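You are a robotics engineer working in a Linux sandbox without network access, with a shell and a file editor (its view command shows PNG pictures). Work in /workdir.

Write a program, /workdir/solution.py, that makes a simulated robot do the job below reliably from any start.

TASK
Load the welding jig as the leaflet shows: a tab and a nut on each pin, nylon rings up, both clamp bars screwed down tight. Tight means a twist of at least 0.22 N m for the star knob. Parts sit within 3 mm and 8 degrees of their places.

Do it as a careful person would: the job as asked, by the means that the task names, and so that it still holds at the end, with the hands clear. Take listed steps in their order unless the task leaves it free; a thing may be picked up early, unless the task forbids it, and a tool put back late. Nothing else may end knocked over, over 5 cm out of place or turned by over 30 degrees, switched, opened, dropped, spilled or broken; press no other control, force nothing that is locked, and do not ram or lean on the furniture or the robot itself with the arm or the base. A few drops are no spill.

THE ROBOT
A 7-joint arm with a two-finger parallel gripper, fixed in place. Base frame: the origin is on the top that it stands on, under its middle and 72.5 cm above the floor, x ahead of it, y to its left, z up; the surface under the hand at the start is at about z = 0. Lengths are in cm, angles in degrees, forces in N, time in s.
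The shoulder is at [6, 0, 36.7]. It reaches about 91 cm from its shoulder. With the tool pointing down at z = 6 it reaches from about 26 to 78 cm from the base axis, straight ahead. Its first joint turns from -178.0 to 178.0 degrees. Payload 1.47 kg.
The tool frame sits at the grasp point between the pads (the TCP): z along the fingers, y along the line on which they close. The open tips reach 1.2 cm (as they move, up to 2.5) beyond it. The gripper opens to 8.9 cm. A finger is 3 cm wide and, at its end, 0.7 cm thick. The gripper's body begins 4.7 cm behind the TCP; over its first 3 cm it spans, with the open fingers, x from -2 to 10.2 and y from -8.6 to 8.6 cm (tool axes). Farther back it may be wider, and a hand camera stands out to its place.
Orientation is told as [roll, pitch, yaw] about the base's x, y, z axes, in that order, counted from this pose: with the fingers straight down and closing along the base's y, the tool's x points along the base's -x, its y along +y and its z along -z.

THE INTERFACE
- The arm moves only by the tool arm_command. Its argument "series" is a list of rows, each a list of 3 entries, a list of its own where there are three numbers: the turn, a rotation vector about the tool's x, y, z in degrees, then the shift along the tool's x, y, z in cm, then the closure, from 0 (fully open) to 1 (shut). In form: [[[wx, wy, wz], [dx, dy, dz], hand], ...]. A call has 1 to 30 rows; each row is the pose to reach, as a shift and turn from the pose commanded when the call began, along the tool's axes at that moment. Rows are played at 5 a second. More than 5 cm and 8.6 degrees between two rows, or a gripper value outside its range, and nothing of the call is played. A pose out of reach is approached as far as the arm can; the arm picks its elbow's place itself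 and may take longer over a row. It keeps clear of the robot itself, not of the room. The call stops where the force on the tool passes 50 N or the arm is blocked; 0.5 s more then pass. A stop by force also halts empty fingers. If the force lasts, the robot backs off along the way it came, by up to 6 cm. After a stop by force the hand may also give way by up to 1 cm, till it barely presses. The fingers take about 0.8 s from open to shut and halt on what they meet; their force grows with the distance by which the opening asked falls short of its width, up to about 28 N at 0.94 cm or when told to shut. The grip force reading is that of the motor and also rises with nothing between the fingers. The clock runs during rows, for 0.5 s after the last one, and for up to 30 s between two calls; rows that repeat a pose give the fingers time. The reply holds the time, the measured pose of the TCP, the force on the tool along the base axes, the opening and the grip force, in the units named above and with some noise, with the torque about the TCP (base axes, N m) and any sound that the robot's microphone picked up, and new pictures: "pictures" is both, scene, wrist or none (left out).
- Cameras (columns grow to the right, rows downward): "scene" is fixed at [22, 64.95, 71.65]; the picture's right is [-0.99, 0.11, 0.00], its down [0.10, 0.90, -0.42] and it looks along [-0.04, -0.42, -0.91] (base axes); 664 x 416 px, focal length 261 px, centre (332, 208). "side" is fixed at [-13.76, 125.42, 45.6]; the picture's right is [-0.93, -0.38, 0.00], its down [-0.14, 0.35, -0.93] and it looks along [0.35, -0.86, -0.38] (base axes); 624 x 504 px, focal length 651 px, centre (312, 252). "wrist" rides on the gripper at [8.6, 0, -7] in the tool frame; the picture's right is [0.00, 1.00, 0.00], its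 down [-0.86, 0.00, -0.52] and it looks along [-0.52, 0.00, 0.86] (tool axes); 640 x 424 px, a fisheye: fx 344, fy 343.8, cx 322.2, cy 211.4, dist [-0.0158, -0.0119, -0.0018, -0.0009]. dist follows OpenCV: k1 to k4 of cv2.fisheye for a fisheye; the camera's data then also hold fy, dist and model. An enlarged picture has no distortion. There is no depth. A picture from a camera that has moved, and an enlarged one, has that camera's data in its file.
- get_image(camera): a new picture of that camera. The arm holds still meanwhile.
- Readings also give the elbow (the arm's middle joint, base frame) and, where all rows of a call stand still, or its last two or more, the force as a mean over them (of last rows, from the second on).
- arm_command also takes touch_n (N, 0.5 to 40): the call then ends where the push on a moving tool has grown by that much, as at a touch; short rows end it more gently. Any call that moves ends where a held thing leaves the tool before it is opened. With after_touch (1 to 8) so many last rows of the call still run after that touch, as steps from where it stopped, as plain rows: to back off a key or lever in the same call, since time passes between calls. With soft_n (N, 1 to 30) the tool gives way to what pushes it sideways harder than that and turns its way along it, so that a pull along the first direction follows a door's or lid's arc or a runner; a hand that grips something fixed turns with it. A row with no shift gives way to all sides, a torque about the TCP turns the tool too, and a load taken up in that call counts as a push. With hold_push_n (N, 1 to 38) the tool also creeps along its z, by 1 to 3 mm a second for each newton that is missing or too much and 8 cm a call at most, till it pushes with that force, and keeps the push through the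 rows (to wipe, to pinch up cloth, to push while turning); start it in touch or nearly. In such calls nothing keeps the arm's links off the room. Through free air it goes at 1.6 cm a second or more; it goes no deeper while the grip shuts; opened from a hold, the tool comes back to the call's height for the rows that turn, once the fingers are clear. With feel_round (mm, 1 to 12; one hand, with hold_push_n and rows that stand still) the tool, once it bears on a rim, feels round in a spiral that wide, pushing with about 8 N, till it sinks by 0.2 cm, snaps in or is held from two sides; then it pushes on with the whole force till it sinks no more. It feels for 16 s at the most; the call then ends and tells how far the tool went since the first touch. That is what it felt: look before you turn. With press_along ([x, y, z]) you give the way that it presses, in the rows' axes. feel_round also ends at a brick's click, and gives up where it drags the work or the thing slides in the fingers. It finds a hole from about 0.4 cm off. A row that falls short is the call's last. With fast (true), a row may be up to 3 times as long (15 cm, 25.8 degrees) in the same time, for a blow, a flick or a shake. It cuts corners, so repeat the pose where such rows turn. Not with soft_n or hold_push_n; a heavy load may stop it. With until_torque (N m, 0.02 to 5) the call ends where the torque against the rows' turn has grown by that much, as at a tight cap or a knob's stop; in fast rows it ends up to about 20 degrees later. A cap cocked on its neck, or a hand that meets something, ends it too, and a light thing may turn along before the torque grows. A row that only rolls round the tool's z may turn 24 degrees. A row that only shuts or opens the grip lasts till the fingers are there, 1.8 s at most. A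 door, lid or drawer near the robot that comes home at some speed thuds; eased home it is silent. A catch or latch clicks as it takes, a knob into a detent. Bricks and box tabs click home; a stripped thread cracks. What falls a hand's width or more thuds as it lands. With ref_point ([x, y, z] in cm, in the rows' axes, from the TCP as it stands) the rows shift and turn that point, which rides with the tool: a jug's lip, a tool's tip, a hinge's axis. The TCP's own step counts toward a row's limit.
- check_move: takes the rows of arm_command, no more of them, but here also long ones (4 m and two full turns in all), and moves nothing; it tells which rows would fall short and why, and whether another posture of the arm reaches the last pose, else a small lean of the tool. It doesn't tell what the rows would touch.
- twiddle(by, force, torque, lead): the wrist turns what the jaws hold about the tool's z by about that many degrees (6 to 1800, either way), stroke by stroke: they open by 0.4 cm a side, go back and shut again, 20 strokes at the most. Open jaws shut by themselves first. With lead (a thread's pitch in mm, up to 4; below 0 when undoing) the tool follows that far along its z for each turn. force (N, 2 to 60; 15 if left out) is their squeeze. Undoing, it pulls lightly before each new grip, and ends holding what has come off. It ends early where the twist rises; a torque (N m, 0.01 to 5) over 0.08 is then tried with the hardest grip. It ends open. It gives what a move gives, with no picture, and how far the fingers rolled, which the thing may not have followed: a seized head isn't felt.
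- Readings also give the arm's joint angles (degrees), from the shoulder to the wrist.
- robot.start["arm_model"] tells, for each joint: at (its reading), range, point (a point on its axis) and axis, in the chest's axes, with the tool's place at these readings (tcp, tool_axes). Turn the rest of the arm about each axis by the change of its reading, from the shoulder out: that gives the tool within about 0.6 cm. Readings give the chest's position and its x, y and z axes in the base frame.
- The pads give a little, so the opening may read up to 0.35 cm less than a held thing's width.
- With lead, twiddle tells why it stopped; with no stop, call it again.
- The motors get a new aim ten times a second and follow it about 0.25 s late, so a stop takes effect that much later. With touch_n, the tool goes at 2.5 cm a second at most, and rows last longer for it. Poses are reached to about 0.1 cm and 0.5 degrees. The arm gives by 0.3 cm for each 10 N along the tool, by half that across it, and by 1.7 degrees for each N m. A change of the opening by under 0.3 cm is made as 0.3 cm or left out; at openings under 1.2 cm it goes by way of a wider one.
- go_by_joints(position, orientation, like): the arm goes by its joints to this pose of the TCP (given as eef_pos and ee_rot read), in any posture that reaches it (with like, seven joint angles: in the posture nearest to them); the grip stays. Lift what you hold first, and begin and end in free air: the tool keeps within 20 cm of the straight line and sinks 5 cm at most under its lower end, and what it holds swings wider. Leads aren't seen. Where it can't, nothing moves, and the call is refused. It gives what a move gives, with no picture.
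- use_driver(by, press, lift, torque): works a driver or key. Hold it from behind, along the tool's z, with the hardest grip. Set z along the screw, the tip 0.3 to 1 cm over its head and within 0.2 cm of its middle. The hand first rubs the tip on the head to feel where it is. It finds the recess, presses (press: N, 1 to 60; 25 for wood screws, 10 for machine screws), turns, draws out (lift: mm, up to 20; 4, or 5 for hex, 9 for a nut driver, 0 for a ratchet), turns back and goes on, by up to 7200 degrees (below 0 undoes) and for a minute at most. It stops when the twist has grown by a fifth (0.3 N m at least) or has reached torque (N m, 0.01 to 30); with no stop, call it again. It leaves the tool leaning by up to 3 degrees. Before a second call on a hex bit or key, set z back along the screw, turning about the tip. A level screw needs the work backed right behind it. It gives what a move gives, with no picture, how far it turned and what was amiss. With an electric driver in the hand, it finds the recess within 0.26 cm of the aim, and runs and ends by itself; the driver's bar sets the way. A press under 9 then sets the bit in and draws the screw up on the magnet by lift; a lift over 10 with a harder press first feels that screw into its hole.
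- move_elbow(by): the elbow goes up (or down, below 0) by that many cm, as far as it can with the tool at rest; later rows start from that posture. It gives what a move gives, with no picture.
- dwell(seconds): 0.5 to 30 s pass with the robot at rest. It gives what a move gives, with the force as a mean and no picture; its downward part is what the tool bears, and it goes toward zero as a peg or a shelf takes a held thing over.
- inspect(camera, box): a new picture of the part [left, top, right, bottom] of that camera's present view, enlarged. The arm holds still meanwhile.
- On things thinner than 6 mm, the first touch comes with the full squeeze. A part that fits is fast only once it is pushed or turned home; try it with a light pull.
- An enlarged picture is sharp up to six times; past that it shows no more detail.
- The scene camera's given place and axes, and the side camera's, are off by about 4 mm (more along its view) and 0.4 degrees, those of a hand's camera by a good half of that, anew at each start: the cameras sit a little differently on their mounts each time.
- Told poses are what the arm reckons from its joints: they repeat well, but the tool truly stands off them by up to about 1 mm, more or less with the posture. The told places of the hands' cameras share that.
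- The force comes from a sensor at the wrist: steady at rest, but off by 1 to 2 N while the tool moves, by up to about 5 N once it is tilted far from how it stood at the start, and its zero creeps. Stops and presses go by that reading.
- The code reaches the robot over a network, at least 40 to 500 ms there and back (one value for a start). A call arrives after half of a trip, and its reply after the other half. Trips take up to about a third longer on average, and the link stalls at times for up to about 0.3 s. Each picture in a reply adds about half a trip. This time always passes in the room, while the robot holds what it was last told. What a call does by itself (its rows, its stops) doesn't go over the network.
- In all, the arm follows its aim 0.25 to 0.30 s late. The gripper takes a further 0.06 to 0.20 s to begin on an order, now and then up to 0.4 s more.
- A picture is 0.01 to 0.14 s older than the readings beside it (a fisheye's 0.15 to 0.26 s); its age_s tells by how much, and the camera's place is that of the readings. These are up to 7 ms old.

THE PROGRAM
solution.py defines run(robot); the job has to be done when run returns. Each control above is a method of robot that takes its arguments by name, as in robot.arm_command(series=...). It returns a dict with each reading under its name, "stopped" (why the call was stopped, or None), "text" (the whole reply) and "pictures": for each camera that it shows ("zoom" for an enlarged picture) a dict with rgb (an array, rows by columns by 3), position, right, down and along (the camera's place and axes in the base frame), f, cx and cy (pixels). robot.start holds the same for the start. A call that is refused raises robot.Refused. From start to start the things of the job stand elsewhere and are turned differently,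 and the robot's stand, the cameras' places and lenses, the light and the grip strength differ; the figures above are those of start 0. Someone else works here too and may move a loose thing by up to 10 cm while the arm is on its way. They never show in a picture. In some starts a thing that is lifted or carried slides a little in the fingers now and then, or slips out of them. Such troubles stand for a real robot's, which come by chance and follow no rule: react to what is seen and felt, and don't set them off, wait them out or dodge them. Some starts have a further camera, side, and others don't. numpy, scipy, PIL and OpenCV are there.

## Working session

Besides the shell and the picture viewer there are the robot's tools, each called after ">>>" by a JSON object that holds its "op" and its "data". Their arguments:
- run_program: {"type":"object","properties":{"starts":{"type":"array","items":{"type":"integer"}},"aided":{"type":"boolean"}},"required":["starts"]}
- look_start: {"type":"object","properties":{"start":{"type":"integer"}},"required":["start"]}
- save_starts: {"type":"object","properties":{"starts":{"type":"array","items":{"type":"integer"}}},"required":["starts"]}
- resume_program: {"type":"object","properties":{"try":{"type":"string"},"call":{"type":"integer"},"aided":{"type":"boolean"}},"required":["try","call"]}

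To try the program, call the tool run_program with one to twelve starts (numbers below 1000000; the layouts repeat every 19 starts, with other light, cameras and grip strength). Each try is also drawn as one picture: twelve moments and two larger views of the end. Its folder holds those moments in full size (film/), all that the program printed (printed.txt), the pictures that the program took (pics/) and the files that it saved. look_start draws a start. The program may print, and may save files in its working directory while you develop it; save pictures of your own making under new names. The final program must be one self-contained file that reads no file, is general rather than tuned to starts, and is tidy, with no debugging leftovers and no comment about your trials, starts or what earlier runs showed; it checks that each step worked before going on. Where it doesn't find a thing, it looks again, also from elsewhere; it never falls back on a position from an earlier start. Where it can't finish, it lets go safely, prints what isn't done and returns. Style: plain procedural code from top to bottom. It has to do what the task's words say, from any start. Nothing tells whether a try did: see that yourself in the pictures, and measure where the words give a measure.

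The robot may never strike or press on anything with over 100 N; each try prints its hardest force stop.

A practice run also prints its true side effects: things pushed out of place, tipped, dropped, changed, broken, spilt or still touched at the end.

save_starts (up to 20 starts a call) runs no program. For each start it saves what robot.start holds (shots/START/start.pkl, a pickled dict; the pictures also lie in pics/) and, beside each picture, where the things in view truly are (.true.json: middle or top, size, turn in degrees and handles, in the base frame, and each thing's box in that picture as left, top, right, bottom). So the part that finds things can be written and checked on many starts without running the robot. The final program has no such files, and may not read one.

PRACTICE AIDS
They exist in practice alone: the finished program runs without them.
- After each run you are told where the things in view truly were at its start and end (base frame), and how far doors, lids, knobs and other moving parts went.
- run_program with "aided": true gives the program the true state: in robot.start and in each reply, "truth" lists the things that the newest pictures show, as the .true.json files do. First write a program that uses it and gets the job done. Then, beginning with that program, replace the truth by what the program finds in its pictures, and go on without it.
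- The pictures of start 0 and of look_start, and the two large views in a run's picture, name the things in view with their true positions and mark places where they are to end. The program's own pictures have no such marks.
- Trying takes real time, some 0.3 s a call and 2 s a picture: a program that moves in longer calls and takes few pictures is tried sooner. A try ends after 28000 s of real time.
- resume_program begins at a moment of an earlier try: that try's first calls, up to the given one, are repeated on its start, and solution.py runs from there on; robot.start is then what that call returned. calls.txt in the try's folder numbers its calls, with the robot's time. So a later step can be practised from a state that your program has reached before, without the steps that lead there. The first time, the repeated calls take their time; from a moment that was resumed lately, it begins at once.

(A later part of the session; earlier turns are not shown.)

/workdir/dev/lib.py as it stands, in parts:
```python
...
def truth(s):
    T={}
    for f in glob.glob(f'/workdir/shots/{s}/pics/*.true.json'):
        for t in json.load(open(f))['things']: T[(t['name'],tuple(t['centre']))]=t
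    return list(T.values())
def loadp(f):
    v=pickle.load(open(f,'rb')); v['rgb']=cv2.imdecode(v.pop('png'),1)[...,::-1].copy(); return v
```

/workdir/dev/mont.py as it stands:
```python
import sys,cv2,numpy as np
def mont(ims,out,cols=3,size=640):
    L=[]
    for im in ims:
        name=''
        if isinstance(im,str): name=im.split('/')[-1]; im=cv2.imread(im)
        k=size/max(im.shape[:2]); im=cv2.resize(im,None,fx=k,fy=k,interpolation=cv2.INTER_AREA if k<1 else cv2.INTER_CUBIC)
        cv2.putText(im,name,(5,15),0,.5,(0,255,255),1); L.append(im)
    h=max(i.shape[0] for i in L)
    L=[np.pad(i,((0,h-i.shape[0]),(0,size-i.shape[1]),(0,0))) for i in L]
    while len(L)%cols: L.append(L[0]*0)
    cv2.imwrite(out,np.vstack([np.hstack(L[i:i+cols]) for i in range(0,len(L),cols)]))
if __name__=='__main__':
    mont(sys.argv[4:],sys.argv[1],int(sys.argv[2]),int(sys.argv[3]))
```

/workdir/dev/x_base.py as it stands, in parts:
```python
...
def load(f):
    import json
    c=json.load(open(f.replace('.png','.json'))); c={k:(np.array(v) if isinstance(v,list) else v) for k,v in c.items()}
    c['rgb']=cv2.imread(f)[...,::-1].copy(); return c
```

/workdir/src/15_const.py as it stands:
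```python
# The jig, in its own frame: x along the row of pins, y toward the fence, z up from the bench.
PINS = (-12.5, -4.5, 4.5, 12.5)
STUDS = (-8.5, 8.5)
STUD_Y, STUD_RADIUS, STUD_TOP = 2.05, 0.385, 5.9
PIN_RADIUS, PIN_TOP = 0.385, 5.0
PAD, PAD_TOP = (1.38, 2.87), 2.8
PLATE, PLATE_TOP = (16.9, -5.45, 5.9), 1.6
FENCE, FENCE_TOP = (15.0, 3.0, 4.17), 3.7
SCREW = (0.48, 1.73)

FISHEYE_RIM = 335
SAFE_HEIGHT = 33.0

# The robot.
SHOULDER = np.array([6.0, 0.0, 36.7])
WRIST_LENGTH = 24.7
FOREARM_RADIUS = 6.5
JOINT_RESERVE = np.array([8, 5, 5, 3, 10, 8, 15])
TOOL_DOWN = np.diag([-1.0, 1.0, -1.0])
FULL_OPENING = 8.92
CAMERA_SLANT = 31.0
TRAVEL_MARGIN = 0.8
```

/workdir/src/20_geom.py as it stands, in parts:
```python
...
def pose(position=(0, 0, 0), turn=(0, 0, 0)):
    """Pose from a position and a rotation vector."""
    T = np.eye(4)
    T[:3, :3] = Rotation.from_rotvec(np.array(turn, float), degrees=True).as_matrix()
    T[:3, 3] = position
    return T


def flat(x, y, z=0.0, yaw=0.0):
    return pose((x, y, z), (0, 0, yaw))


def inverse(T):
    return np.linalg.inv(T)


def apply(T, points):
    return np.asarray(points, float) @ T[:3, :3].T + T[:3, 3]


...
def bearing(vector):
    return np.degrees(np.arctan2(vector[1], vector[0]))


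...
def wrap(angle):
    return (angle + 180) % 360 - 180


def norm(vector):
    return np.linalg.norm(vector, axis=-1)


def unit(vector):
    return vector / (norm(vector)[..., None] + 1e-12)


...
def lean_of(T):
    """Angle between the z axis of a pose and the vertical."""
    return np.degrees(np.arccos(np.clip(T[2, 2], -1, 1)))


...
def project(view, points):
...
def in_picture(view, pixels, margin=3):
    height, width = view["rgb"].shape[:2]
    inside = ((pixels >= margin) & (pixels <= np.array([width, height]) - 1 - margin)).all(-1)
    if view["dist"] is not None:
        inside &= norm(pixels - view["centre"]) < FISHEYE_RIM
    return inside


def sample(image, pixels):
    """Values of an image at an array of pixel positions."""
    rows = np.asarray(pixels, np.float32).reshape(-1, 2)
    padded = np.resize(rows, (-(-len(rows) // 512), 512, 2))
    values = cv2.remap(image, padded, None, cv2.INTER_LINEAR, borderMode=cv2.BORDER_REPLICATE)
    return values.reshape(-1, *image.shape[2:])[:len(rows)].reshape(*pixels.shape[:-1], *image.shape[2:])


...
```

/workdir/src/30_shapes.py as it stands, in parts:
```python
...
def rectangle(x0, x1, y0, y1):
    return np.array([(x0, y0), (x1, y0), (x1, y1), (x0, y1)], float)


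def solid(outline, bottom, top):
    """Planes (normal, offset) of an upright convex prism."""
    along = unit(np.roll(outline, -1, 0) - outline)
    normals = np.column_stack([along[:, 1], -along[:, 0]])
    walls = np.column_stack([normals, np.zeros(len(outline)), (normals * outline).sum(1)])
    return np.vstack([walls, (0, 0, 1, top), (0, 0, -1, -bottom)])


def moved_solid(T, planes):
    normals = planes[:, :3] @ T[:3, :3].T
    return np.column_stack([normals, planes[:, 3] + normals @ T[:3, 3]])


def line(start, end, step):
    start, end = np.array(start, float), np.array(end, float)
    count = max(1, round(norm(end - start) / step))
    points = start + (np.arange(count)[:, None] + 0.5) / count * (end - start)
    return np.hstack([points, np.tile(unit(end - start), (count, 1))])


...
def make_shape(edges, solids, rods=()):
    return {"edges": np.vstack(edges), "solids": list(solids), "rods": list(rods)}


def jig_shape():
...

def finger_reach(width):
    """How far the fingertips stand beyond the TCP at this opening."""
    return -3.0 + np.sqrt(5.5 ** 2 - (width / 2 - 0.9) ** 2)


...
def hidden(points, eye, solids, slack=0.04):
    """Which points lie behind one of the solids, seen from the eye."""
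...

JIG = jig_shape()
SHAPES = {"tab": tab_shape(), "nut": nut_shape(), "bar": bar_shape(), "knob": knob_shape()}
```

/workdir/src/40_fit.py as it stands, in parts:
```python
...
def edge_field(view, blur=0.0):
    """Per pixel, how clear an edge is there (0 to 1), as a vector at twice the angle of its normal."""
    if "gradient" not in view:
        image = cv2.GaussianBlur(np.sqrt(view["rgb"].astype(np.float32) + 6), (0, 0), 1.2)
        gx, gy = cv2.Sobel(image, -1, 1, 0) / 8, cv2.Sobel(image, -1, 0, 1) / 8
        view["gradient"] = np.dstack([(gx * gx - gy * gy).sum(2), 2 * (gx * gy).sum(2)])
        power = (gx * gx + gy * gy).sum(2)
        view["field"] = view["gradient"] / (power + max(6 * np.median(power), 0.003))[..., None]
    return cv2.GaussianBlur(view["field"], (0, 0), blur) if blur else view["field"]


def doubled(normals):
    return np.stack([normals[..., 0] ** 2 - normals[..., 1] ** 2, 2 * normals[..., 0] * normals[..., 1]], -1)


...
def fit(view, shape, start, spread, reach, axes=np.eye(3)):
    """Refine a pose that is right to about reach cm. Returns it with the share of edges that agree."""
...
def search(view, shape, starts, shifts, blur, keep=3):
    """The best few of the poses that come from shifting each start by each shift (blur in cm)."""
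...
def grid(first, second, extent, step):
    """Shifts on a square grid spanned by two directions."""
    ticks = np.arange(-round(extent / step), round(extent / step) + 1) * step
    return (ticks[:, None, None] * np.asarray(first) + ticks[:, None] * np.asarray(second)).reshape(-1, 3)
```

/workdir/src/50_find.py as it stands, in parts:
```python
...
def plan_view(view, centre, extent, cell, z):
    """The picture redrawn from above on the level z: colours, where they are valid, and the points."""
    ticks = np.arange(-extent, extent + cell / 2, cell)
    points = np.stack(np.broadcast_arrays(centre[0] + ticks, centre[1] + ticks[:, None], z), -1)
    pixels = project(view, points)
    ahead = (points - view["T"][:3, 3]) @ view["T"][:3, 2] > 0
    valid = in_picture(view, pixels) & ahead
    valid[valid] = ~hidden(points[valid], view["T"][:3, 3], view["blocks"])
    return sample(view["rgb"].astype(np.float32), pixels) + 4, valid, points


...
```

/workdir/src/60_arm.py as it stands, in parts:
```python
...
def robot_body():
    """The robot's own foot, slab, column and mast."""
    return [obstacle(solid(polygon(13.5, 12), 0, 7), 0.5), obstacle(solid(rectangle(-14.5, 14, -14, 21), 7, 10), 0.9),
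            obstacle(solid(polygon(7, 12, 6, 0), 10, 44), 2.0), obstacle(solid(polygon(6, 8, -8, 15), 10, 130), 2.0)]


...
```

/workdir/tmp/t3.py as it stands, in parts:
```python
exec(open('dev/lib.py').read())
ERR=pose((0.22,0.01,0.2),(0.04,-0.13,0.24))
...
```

View /workdir/tmp/m.png

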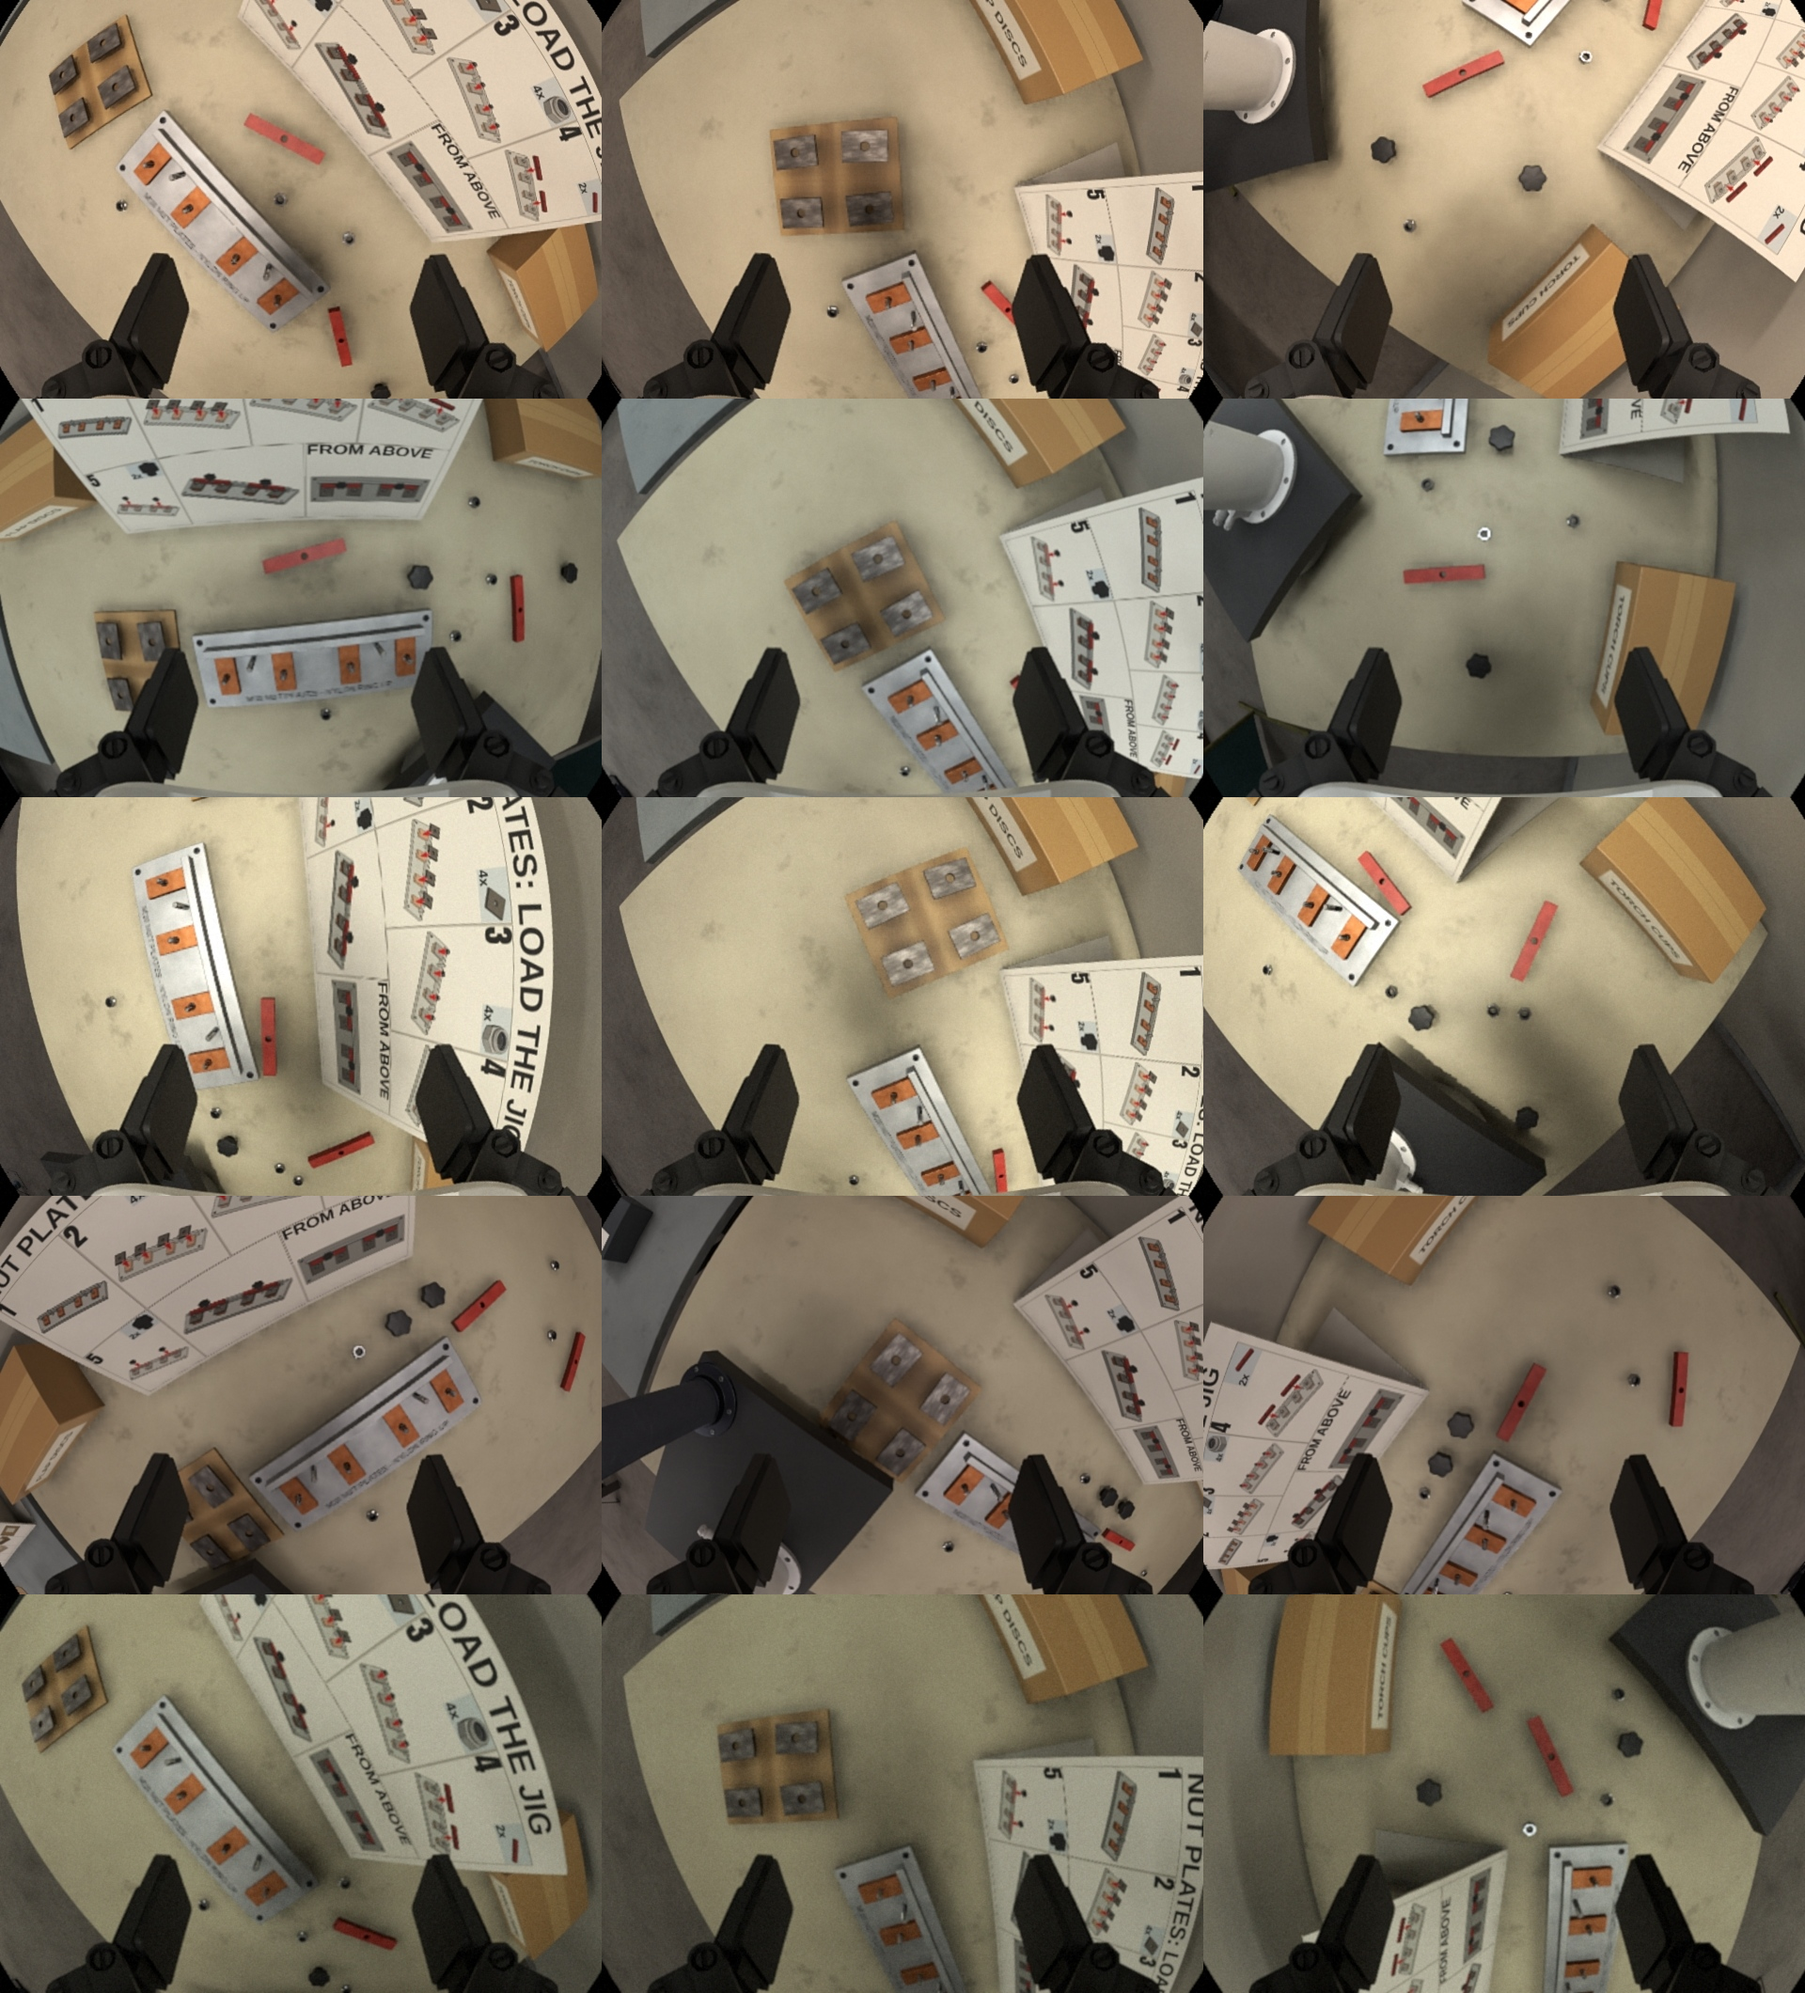

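```bash
cd /workdir && cat >> dev/lib.py <<'E'
def survey_views(run):
    J,e=pickle.load(open(f'runs/{run}/cal.pkl','rb')); L=[]
    for i in range(2,8):
        v=loadp(f'runs/{run}/v{i:03d}.pkl')
        if v['dist'] is not None: L.append(v)
    return J,e,L
RUNS={0:'009_start0',5:'009_start5',**{s:f'010_start{s}' for s in (1,3,7,9,11,14,17,18)}}
E
cat > tmp/t4.py <<'E'
exec(open('dev/lib.py').read())
LE={0:(52.3,40.9,-101),5:(53.3,-33.3,-77),1:(69.4,-9.1,-136),3:(63.7,-4.9,-135),7:(57.9,-18.8,-140),9:(55.3,33.4,-84),11:(38.8,-46.4,172),14:(36.4,54.8,-9),17:(44.4,-45.2,178),18:(63.8,2.2,-143)}
ims=[]
for s in (0,5,1,14):
    J,e,L=survey_views(RUNS[s]); v=L[1]; v['T']=v['told']@e
    T=flat(LE[s][0],LE[s][1],0,LE[s][2])
    a=np.radians(62); u=np.arange(-24,24,.075); w=np.arange(33,-3,-.075)
    P=np.stack(np.broadcast_arrays(u,-9.65+w[:,None]*np.cos(a),w[:,None]*np.sin(a)),-1)
    im=sample(v['rgb'],project(v,apply(T,P)))[...,::-1].copy()
    for x in range(-24,24,3): cv2.putText(im,str(x),(int((x+24)/.075),475),0,.35,(0,0,255)); cv2.line(im,(int((x+24)/.075),455),(int((x+24)/.075),465),(0,0,255))
    for y in range(0,33,3): cv2.putText(im,'- %d'%y,(0,int((33-y)/.075)+3),0,.35,(0,0,255))
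    ims.append(im)
mont(ims,'tmp/m.png',2,800)
for s in range(19):
    for t in truth(s):
        if 'carton' in t['name']:
            J=pickle.load(open('tmp/jigs.pkl','rb'))[s]; print(s,t['name'],t['size'],apply(inverse(J),t['centre']),round(wrap(t['yaw']-bearing(J[:3,0]))))
E
python3 tmp/t4.py
```

```text
2 carton of torch cups [22.0, 15.0, 9.0] [41.87 34.43  4.5 ] -4
7 carton of torch cups [22.0, 15.0, 9.0] [41.86 33.46  4.5 ] -4
12 carton of torch cups [22.0, 15.0, 9.0] [42.03 34.14  4.5 ] -4
13 carton of torch cups [22.0, 15.0, 9.0] [41.95 33.55  4.5 ] -4
17 carton of torch cups [22.0, 15.0, 9.0] [41.57 33.98  4.5 ] -4
```

View /workdir/tmp/m.png

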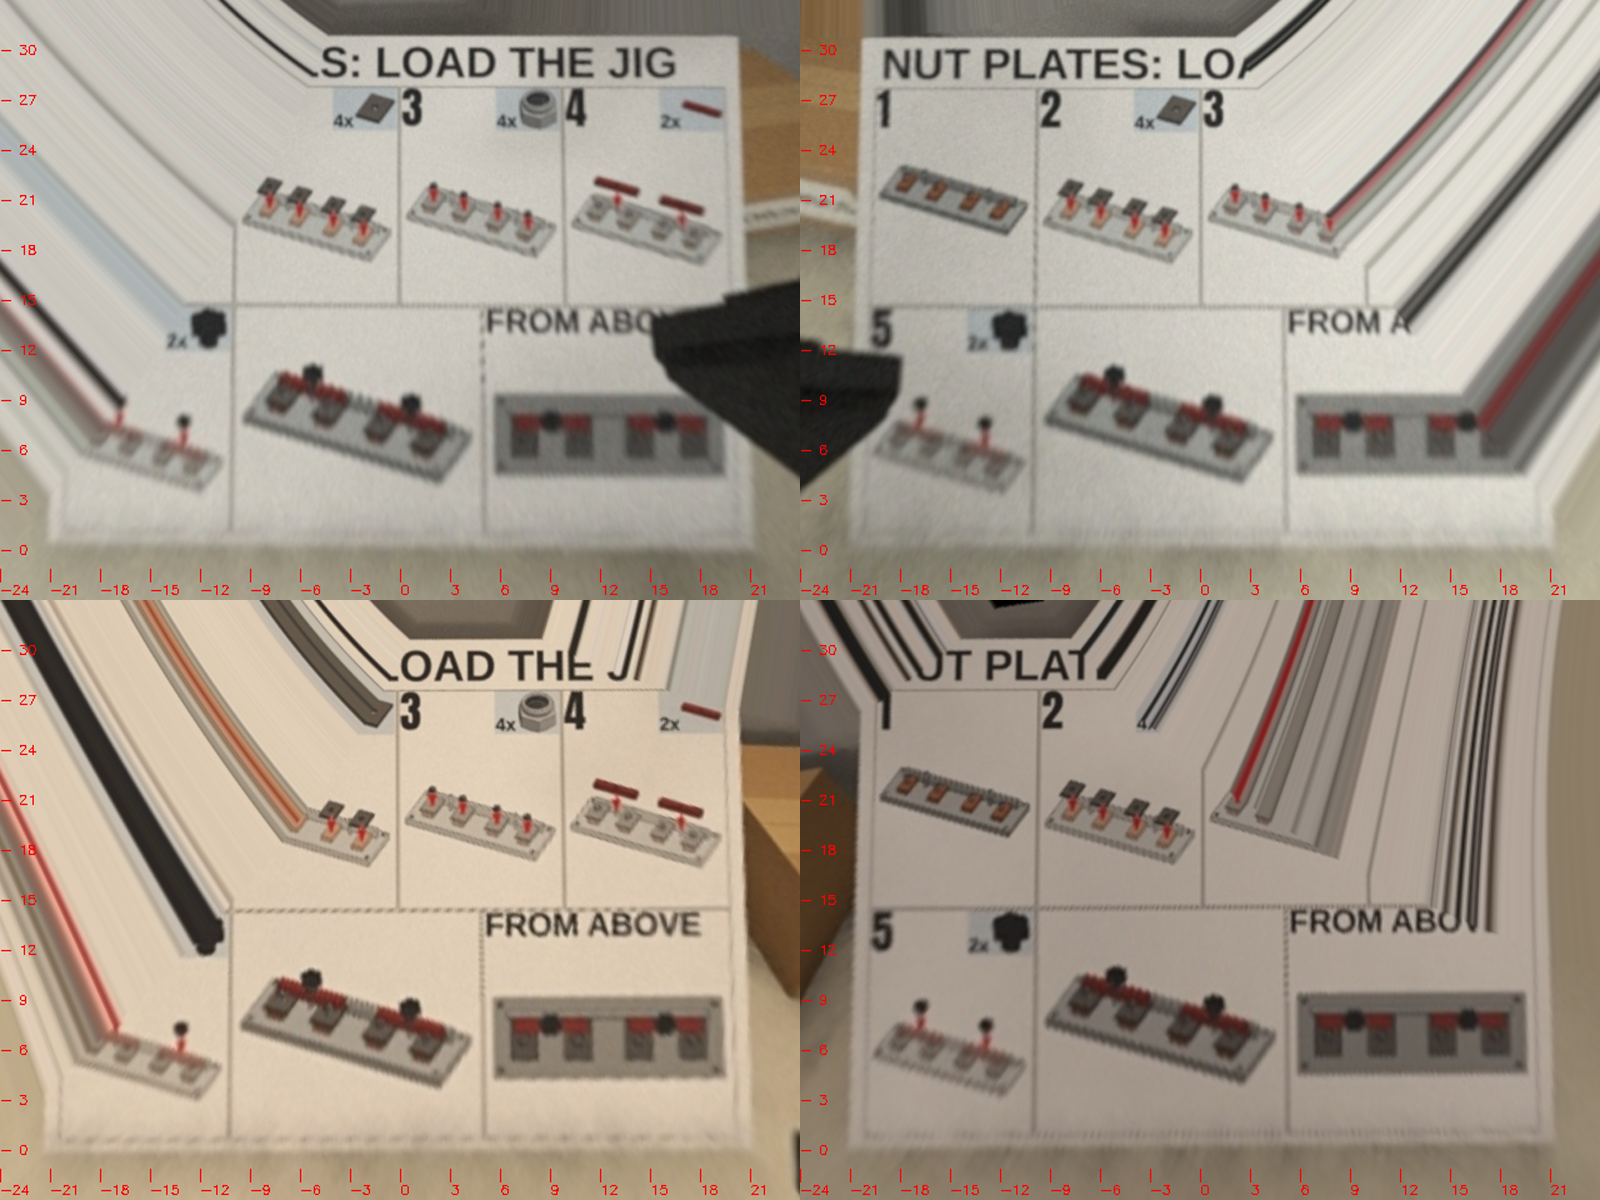

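```bash
cd /workdir && python3 - <<'E'
p='src/30_shapes.py'; s=open(p).read()
a=s.index('def finger_reach')
s=s[:a]+'''def leaflet_shape():
    """The sloping sheet with its printed frames; the origin is the middle of its foot."""
    lines = [(-21, 0, 21, 0), (-21, 30.4, 21, 30.4), (-21, 0, -21, 30.4), (21, 0, 21, 30.4),
             (-20, 0.9, 20, 0.9), (-20, 14.1, 20, 14.1), (-20, 27.3, 20, 27.3), (-10.1, 1, -10.1, 27),
             (0, 14, 0, 27), (10.1, 14, 10.1, 27), (5.05, 1, 5.05, 14), (-20.2, 1, -20.2, 27), (20.2, 1, 20.2, 27)]
    up = np.array([0, np.cos(np.radians(LEAFLET_SLOPE)), np.sin(np.radians(LEAFLET_SLOPE))])
    edges = [line((x0, 0, 0) + h0 * up, (x1, 0, 0) + h1 * up, 1.0) for x0, h0, x1, h1 in lines]
    return make_shape(edges, [np.vstack([solid(rectangle(-21, 21, 0, 19.5), 0, 26.5), (0, -up[2], up[1], 0)])])


'''+s[a:]
s=s.replace('JIG = jig_shape()','JIG = jig_shape()\nLEAFLET = leaflet_shape()')
open(p,'w').write(s)
p='src/15_const.py'; s=open(p).read()
s=s.replace('FISHEYE_RIM','''LEAFLET_SLOPE = 60.0
CARTON_TOP = 9.0
RISER_TOP, BOARD_TOP = 2.0, 0.9
SYMMETRY = {"tab": 180, "nut": 60, "bar": 180, "knob": 60}
HALF_SIZE = {"tab": (2.9, 2.0, 0.3), "nut": (0.95, 0.82, 0.6), "bar": (5.5, 0.9, 0.7), "knob": (1.8, 1.8, 1.35)}
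FISHEYE_RIM''')
open(p,'w').write(s)
p='src/50_find.py'; s=open(p).read()
s=s.replace('''    valid = in_picture(view, pixels) & ahead
    valid[valid] = ~hidden(points[valid], view["T"][:3, 3], view["blocks"])
    return sample(view["rgb"].astype(np.float32), pixels) + 4, valid, points
''','''    return sample(view["rgb"].astype(np.float32), pixels) + 4, in_picture(view, pixels) & ahead, points
''')
s+='''def outline_kernel(kind, T, cell):
    """A part's edges as seen from straight above, as a filter for an edge field."""
    shape = SHAPES[kind]
    edges = shape["edges"][~hidden(shape["edges"][:, :3], apply(inverse(T), (0, 0, 300)), shape["solids"])]
    tangents = edges[:, 3:] @ T[:2, :3].T
    level = norm(tangents) > 0.7
    half = int(norm(HALF_SIZE[kind]) / cell) + 2
    spots = np.round(apply(T, edges[level, :3])[:, :2] / cell).astype(int) + half
    kernel = np.zeros((2 * half + 1, 2 * half + 1, 2), np.float32)
    np.add.at(kernel, (spots[:, 1], spots[:, 0]), -doubled(unit(tangents[level])) / level.sum())
    return kernel


def likely_places(view, kind, rest, centre, extent):
    """Poses at which the outline of a part, lying in this way, stands out in the picture: (score, pose)."""
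    cell, top = 0.15, rest[2, 3] + 0.8 * HALF_SIZE[kind][2]
    colour, valid, points = plan_view(view, centre, extent, cell, top)
    field = edge_field({"rgb": colour, "valid": valid}, 1.0) * valid[..., None]
    span = SYMMETRY[kind] if lean_of(rest) % 180 < 1 else 360 if kind in ("nut", "knob") else 180
    starts = [flat(0, 0, 0, yaw) @ rest for yaw in np.arange(0, span, min(15, 22 / HALF_SIZE[kind][0]))]
    best, choice = np.zeros(valid.shape, np.float32), np.zeros(valid.shape, int)
    for index, T in enumerate(starts):
        kernel = outline_kernel(kind, T, cell)
        score = sum(cv2.filter2D(field[..., i], -1, kernel[..., i], borderType=cv2.BORDER_CONSTANT) for i in (0, 1))
        choice[score > best] = index
        best = np.maximum(best, score)
    peaks = np.argwhere((best == ndimage.maximum_filter(best, int(2.4 * HALF_SIZE[kind][1] / cell))) & (best > 0.15))
    return [(best[i, j], flat(*points[i, j, :2]) @ starts[choice[i, j]]) for i, j in peaks]


def fit_leaflet(view, jig):
    """The pose of the leaflet that stands behind the jig, and the quality of the fit."""
    starts = [jig @ flat(0, 22, 0, yaw) for yaw in np.arange(-30, 31, 2)]
    likely = search(view, LEAFLET, starts, grid(jig[:3, 0], jig[:3, 1], 13, 0.5), 0.35, keep=4)
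    return max((fit(view, LEAFLET, T, [1, 1, 0.2, 0, 0, 3], 0.7) for T in likely), key=lambda entry: entry[1])


def find_cartons(views, jig, tabs):
    """Solids round whatever is brown from the bench up to a carton's height, other than the tabs' board."""
    cell = 0.5
    found = False
    for view in views:
        brown = True
        for z in (0, CARTON_TOP):
            colour, valid, points = plan_view(view, jig[:3, 3], 65, cell, z)
            warmth = cv2.blur((colour[..., 0] - colour[..., 2]) / colour.sum(2), (3, 3))
            if z == 0:
                bench = np.median(warmth[valid & (norm(points - view["T"][:3, 3]) < view["T"][2, 3] + 8)])
            patch = ndimage.binary_opening(valid & (warmth > bench + 0.08), np.ones((3, 3)))
            brown = brown & ndimage.binary_closing(patch, np.ones((9, 9)))
        found = found | brown
    for T in tabs:
        found &= norm((points - T[:3, 3])[..., :2]) > 7
    found &= (np.abs(apply(inverse(jig), points)[..., :2]) > (PLATE[0], PLATE[2])).any(-1)
    labels, count = ndimage.label(ndimage.binary_opening(found, np.ones((7, 7))))
    patches = [points[labels == label, :2].astype(np.float32) for label in range(1, count + 1)]
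    return [solid(cv2.boxPoints(cv2.minAreaRect(patch)).astype(float), 0, CARTON_TOP)
            for patch in patches if len(patch) * cell ** 2 > 50]


'''
open(p,'w').write(s)
p='src/40_fit.py'; s=open(p).read()
s=s.replace('''        view["field"] = view["gradient"] / (power + max(6 * np.median(power), 0.003))[..., None]''','''        grain = np.median(power[view.get("valid", ...)])
        view["field"] = view["gradient"] / (power + max(6 * grain, 0.003))[..., None]''')
open(p,'w').write(s)
E
cat > tmp/t5.py <<'E'
exec(open('dev/lib.py').read())
LE={0:(52.3,40.9,-101),5:(53.3,-33.3,-77),1:(69.4,-9.1,-136),3:(63.7,-4.9,-135),7:(57.9,-18.8,-140),9:(55.3,33.4,-84),11:(38.8,-46.4,172),14:(36.4,54.8,-9),17:(44.4,-45.2,178),18:(63.8,2.2,-143)}
ims=[]
for s in RUNS:
    J,e,L=survey_views(RUNS[s]); T=flat(LE[s][0],LE[s][1],0,LE[s][2])@pose((0,-9.65,0))
    out=[]
    for v in L[:2]:
        t=time.time(); P,q=fit_leaflet(v,J); D=inverse(T)@P; out.append('%s %.1f q%.2f %.1fs'%(D[:3,3],bearing(D[:3,0]),q,time.time()-t))
    tabs=[flat(*t['centre']) for t in truth(s) if 'tab' in t['name']]
    C=find_cartons(L,J,tabs); print(s,out,len(C))
    im=np.zeros((480,640,3),np.uint8); pts=apply(J,np.stack(np.broadcast_arrays(np.arange(-64,64,.2),np.arange(60,-36,-.2)[:,None],9),-1))
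    for v in L:
        px=project(v,pts); ok=in_picture(v,px); im[ok]=np.maximum(im[ok],sample(v['rgb'],px)[ok][:,::-1]) if 0 else np.where((norm(pts-v['T'][:3,3])[ok]<45)[:,None]|(im[ok]==0),sample(v['rgb'],px)[ok][:,::-1],im[ok])
    for c in C:
        m=((pts@c[:4,:3].T-c[:4,3]).max(-1)); im[np.abs(m)<.2]=(0,255,0)
    ims.append(im)
mont(ims,'tmp/m.png',4,480)
E
python3 tmp/t5.py
```

```text
0 ['[-0.02  0.11  0.52] -0.1 q0.67 1.4s', '[ 0.01 -0.05  0.55] -0.1 q0.61 1.9s'] 2
5 ['[-0.3   0.15  0.  ] 0.1 q0.66 0.5s', '[-0.27  0.11 -0.15] 0.2 q0.56 2.0s'] 2
1 ['[0.29 0.04 0.21] -0.1 q0.74 1.3s', '[ 0.1  -0.21  0.21] -0.1 q0.67 1.9s'] 2
3 ['[0.6  0.3  0.33] 0.3 q0.66 1.3s', '[ 0.52 -0.13  0.48] 0.3 q0.57 1.7s'] 2
7 ['[-0.28 -0.61 -0.01] 0.3 q0.71 0.6s', '[-0.18 -0.05  0.11] 0.3 q0.54 1.6s'] 2
9 ['[0.17 0.36 0.27] -0.1 q0.66 1.1s', '[0.13 0.2  0.39] -0.1 q0.57 1.6s'] 2
11 ['[ 0.42  0.6  -0.07] 1.9 q0.40 0.5s', '[ 0.28  0.1  -0.08] 0.4 q0.62 1.7s'] 2
14 ['[-0.54  0.26  0.16] 0.2 q0.76 1.8s', '[ 0.08 -0.24  0.11] 1.0 q0.56 1.7s'] 2
17 ['[-0.43  0.02  0.31] 0.3 q0.60 1.2s', '[0.09 0.07 0.25] 0.4 q0.57 1.6s'] 2
18 ['[ 0.61 -0.09  0.19] -0.0 q0.66 1.2s', '[ 0.49 -0.4   0.34] 0.0 q0.56 1.7s'] 2
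```

View /workdir/tmp/m.png

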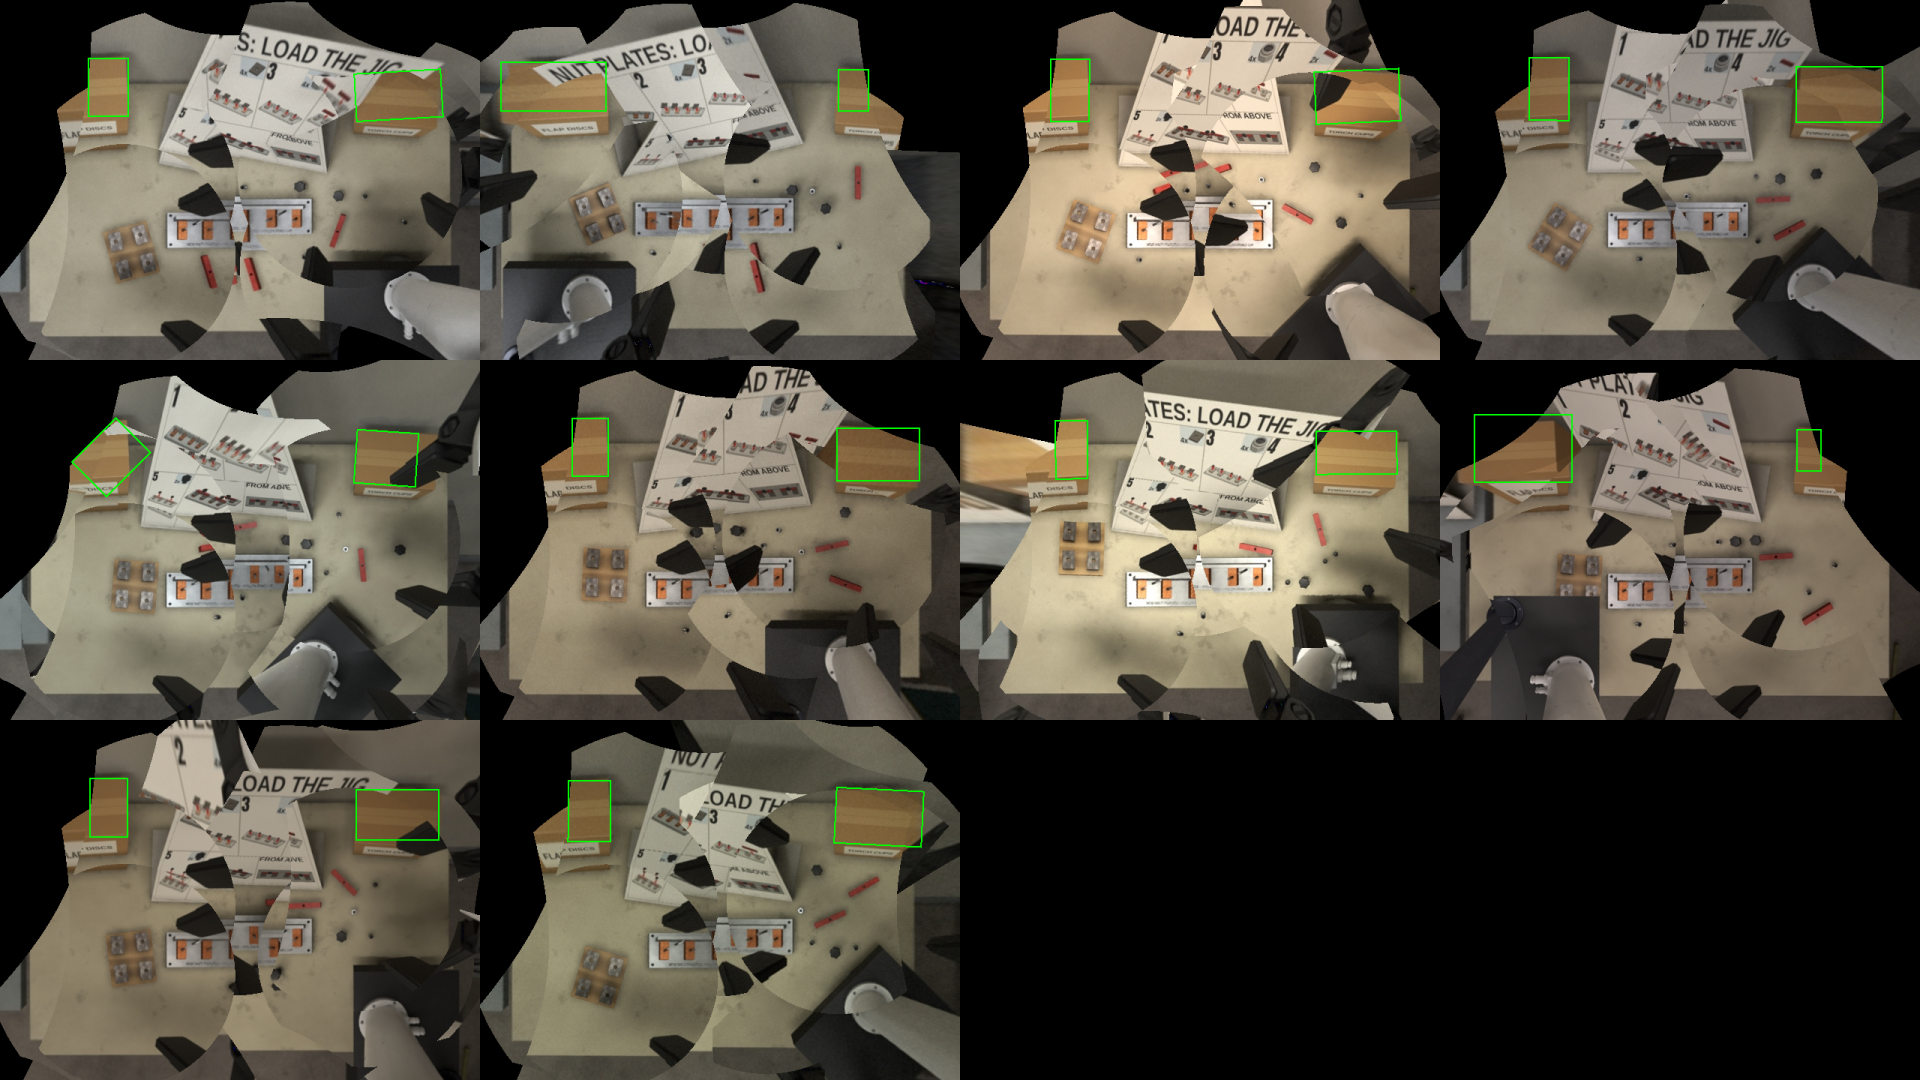

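```bash
cd /workdir && python3 - <<'E'
p='src/50_find.py'; s=open(p).read()
a=s.index('def find_cartons')
s=s[:a]+'''def find_cartons(views, jig, tabs):
    """Solids round the large brown patches of the bench, other than the board under the tabs."""
    cell, brown = 0.5, False
    for view in views:
        colour, valid, points = plan_view(view, jig[:3, 3], 70, cell, 0)
        warmth = cv2.blur((colour[..., 0] - colour[..., 2]) / colour.sum(2), (3, 3))
        bench = np.median(warmth[valid & (norm(points - view["T"][:3, 3]) < view["T"][2, 3] + 8)])
        brown = brown | ndimage.binary_opening(valid & (warmth > bench + 0.08), np.ones((3, 3)))
    for T in tabs:
        brown &= norm((points - T[:3, 3])[..., :2]) > 7
    brown &= (np.abs(apply(inverse(jig), points)[..., :2]) > (PLATE[0] + 2, PLATE[2] + 2)).any(-1)
    labels, count = ndimage.label(ndimage.binary_closing(brown, np.ones((7, 7))))
    patches = [points[labels == label] for label in range(1, count + 1)]
    return [solid(hull_of(patch), 0, CARTON_TOP) for patch in patches if len(patch) * cell ** 2 > 90]


'''
open(p,'w').write(s)
p='src/30_shapes.py'; s=open(p).read()
s=s.replace('''def solid(outline''','''def hull_of(points):
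    """The convex outline round points, seen from above."""
    return cv2.convexHull(np.array(points, np.float32)[:, :2].copy())[:, 0].astype(float)


def solid(outline''')
open(p,'w').write(s)
p='src/15_const.py'; s=open(p).read()
s=s.replace('CARTON_TOP = 9.0','CARTON_TOP = 10.0')
open(p,'w').write(s)
E
sed -i 's/,9),-1))/,0),-1))/; s/c\[:4,:3\].T-c\[:4,3\]/c[:-2,:3].T-c[:-2,3]/; s/for v in L\[:2\]:/for v in L[:0]:/' tmp/t5.py; python3 tmp/t5.py
cat > tmp/t6.py <<'E'
exec(open('dev/lib.py').read())
LE={0:(52.3,40.9,-101),5:(53.3,-33.3,-77),1:(69.4,-9.1,-136),3:(63.7,-4.9,-135),7:(57.9,-18.8,-140),9:(55.3,33.4,-84),11:(38.8,-46.4,172),14:(36.4,54.8,-9),17:(44.4,-45.2,178),18:(63.8,2.2,-143)}
REST={'tab':pose((0,0,2.3)),'nut':pose((0,0,.6)),'bar':pose((0,0,.7)),'knob':pose((0,0,1.35))}
for s in RUNS:
    J,e,L=survey_views(RUNS[s]); T=flat(LE[s][0],LE[s][1],0,LE[s][2])@pose((0,-9.65,0))
    tr=truth(s); t0=time.time()
    sol=[moved_solid(J,p) for p in JIG['solids']]+[moved_solid(T,LEAFLET['solids'][0])]+[o['planes'] for o in robot_body()]
    for kind in REST:
        line_=[]
        for v in (L[0],L[2],L[4]):
            c=likely_places(v,kind,REST[kind],v['T'][:3,3],36)
            c.sort(key=lambda e:-e[0]); P=np.array([T_[:3,3] for _,T_ in c])
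            if not len(c): continue
            ok=~hidden(P,v['T'][:3,3],sol+v['blocks'],-0.6)
            good=[];bad=[]
            for (sc,T_),o in zip(c,ok):
                if not o: continue
                d,t=min(((norm(T_[:2,3]-t['centre'][:2]),t) for t in tr),key=lambda e:e[0])
                if d<1 and kind in t['name']: good.append(int(sc*100))
                elif d>(5.5 if 'bar' in t['name'] else 4.5 if 'tab' in t['name'] else 2.5): bad.append(int(sc*100))
            line_.append('%s|%s%d'%(good,bad[:3],len(bad)))
        print(s,kind,*line_,sep='   ')
    print('%.1f'%(time.time()-t0))
E
python3 tmp/t6.py
```

```text
0 [] 2
5 [] 2
1 [] 2
3 [] 2
7 [] 2
9 [] 2
11 [] 2
14 [] 2
17 [] 2
18 [] 2
0   tab   [53]|[49, 43, 34]38   [63, 58, 56]|[54, 45, 44]41   []|[41, 40, 38]23
0   nut   [69, 64]|[39, 23, 22]18   [66]|[45, 40, 35]59   [72, 53, 33, 32]|[28, 26, 24]13
0   bar   [80, 78]|[44, 42, 39]44   [76]|[68, 60, 59]56   [82, 80]|[52, 43, 41]18
0   knob   [75]|[28, 27, 21]21   []|[46, 28, 28]24   [77]|[23, 19, 18]13
6.2
5   tab   [63, 62, 55, 45]|[48, 44, 38]42   [65, 58, 48, 43]|[47, 47, 41]45   []|[45, 38, 32]20
5   nut   [70, 69, 67, 66]|[34, 30, 20]24   [64]|[40, 37, 35]62   [71, 53]|[28, 25, 25]26
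5   bar   [77]|[48, 47, 47]69   [74]|[68, 68, 67]123   [83, 81]|[59, 46, 45]44
5   knob   [70, 69]|[25, 24, 22]18   []|[45, 37, 33]37   [80]|[24, 20, 19]16
6.2
1   tab   []|[46, 33, 26]27   [72, 64, 64, 53]|[51, 50, 48]30   []|[45, 34, 31]21
1   nut   [67, 64, 64]|[32, 31, 28]29   [70, 63]|[42, 39, 39]57   [59]|[44, 36, 29]37
1   bar   [84, 83]|[49, 48, 48]43   []|[65, 58, 58]50   [82]|[56, 53, 53]32
1   knob   [67]|[25, 23, 20]17   []|[45, 39, 31]22   [81, 71]|[37, 29, 29]17
5.9
3   tab   []|[49, 47, 28]23   [64, 63, 63, 62]|[52, 49, 42]35   []|[37, 25, 25]18
3   nut   [69, 58, 51]|[34, 29, 25]21   [63, 59]|[42, 41, 30]53   [74, 68]|[22, 18, 17]5
3   bar   [80]|[49, 49, 48]27   []|[62, 54, 53]45   [81, 81]|[41, 38, 37]16
3   knob   []|[27, 23, 23]14   []|[43, 28, 27]27   [69, 49]|[21, 19, 19]9
5.8
7   tab   [72, 67, 64, 63]|[52, 50, 47]26   [68, 59, 59, 57]|[55, 49, 45]27   []|[43, 38, 33]24
7   nut   [72, 71, 70, 63]|[39, 37, 33]32   [40]|[44, 37, 33]58   [71, 61, 52]|[42, 32, 29]33
7   bar   [82, 82]|[50, 50, 49]34   []|[58, 57, 55]41   [82]|[63, 61, 58]30
7   knob   [79]|[37, 28, 25]25   []|[48, 32, 27]23   [72]|[36, 32, 30]19
5.9
9   tab   []|[48, 46, 35]37   [59, 56, 52, 50]|[54, 42, 41]36   []|[38, 27, 24]15
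9   nut   [68, 67, 65]|[37, 33, 27]25   [66]|[40, 37, 32]54   [63]|[30, 24, 22]17
9   bar   [51]|[44, 44, 44]64   []|[69, 68, 67]65   [78, 40]|[40, 39, 38]16
9   knob   [78]|[34, 26, 22]19   []|[45, 30, 29]27   []|[36, 26, 22]11
5.9
11   tab   [68, 65]|[40, 36, 35]43   [63, 62, 61, 60]|[52, 50, 49]47   []|[48, 35, 25]17
11   nut   [72, 68, 67]|[42, 27, 25]31   [66]|[41, 38, 32]74   [63, 50, 45]|[52, 36, 22]7
11   bar   [81, 66]|[57, 51, 49]65   []|[66, 63, 57]66   [80]|[53, 44, 39]17
11   knob   [71]|[24, 24, 23]26   []|[45, 33, 32]39   [69, 43]|[34, 30, 28]12
5.9
14   tab   []|[53, 49, 41]45   [62, 62, 57, 49]|[52, 50, 45]38   []|[39, 35, 35]32
14   nut   [70, 70]|[37, 35, 35]42   [70]|[40, 37, 36]55   [72, 49]|[43, 36, 35]50
14   bar   []|[63, 52, 51]61   []|[68, 67, 66]64   [84, 83]|[51, 49, 47]37
14   knob   [78]|[43, 28, 25]30   []|[47, 32, 30]30   [75]|[29, 27, 26]26
6.0
17   tab   [63, 61, 40]|[41, 41, 38]39   [67, 62, 61, 56]|[54, 49, 47]48   []|[47, 38, 37]23
17   nut   [67, 67]|[43, 26, 25]29   [62]|[49, 46, 41]74   [65, 63, 27]|[31, 28, 27]22
17   bar   [75, 73]|[46, 46, 45]59   []|[70, 60, 59]57   [73]|[60, 39, 39]25
17   knob   [81]|[29, 28, 25]22   []|[44, 36, 35]34   [82, 69]|[28, 25, 22]12
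6.0
18   tab   []|[48, 46, 30]24   [60, 60, 59, 55]|[51, 42, 39]32   []|[35, 34, 28]22
18   nut   [70, 67]|[25, 22, 22]14   []|[42, 37, 28]45   [66, 66, 45, 38]|[28, 25, 20]16
18   bar   []|[38, 37, 36]28   []|[54, 54, 52]47   [80, 72]|[36, 35, 35]25
18   knob   [67]|[22, 21, 19]13   []|[43, 32, 31]21   [77, 68]|[28, 26, 24]15
6.0
```

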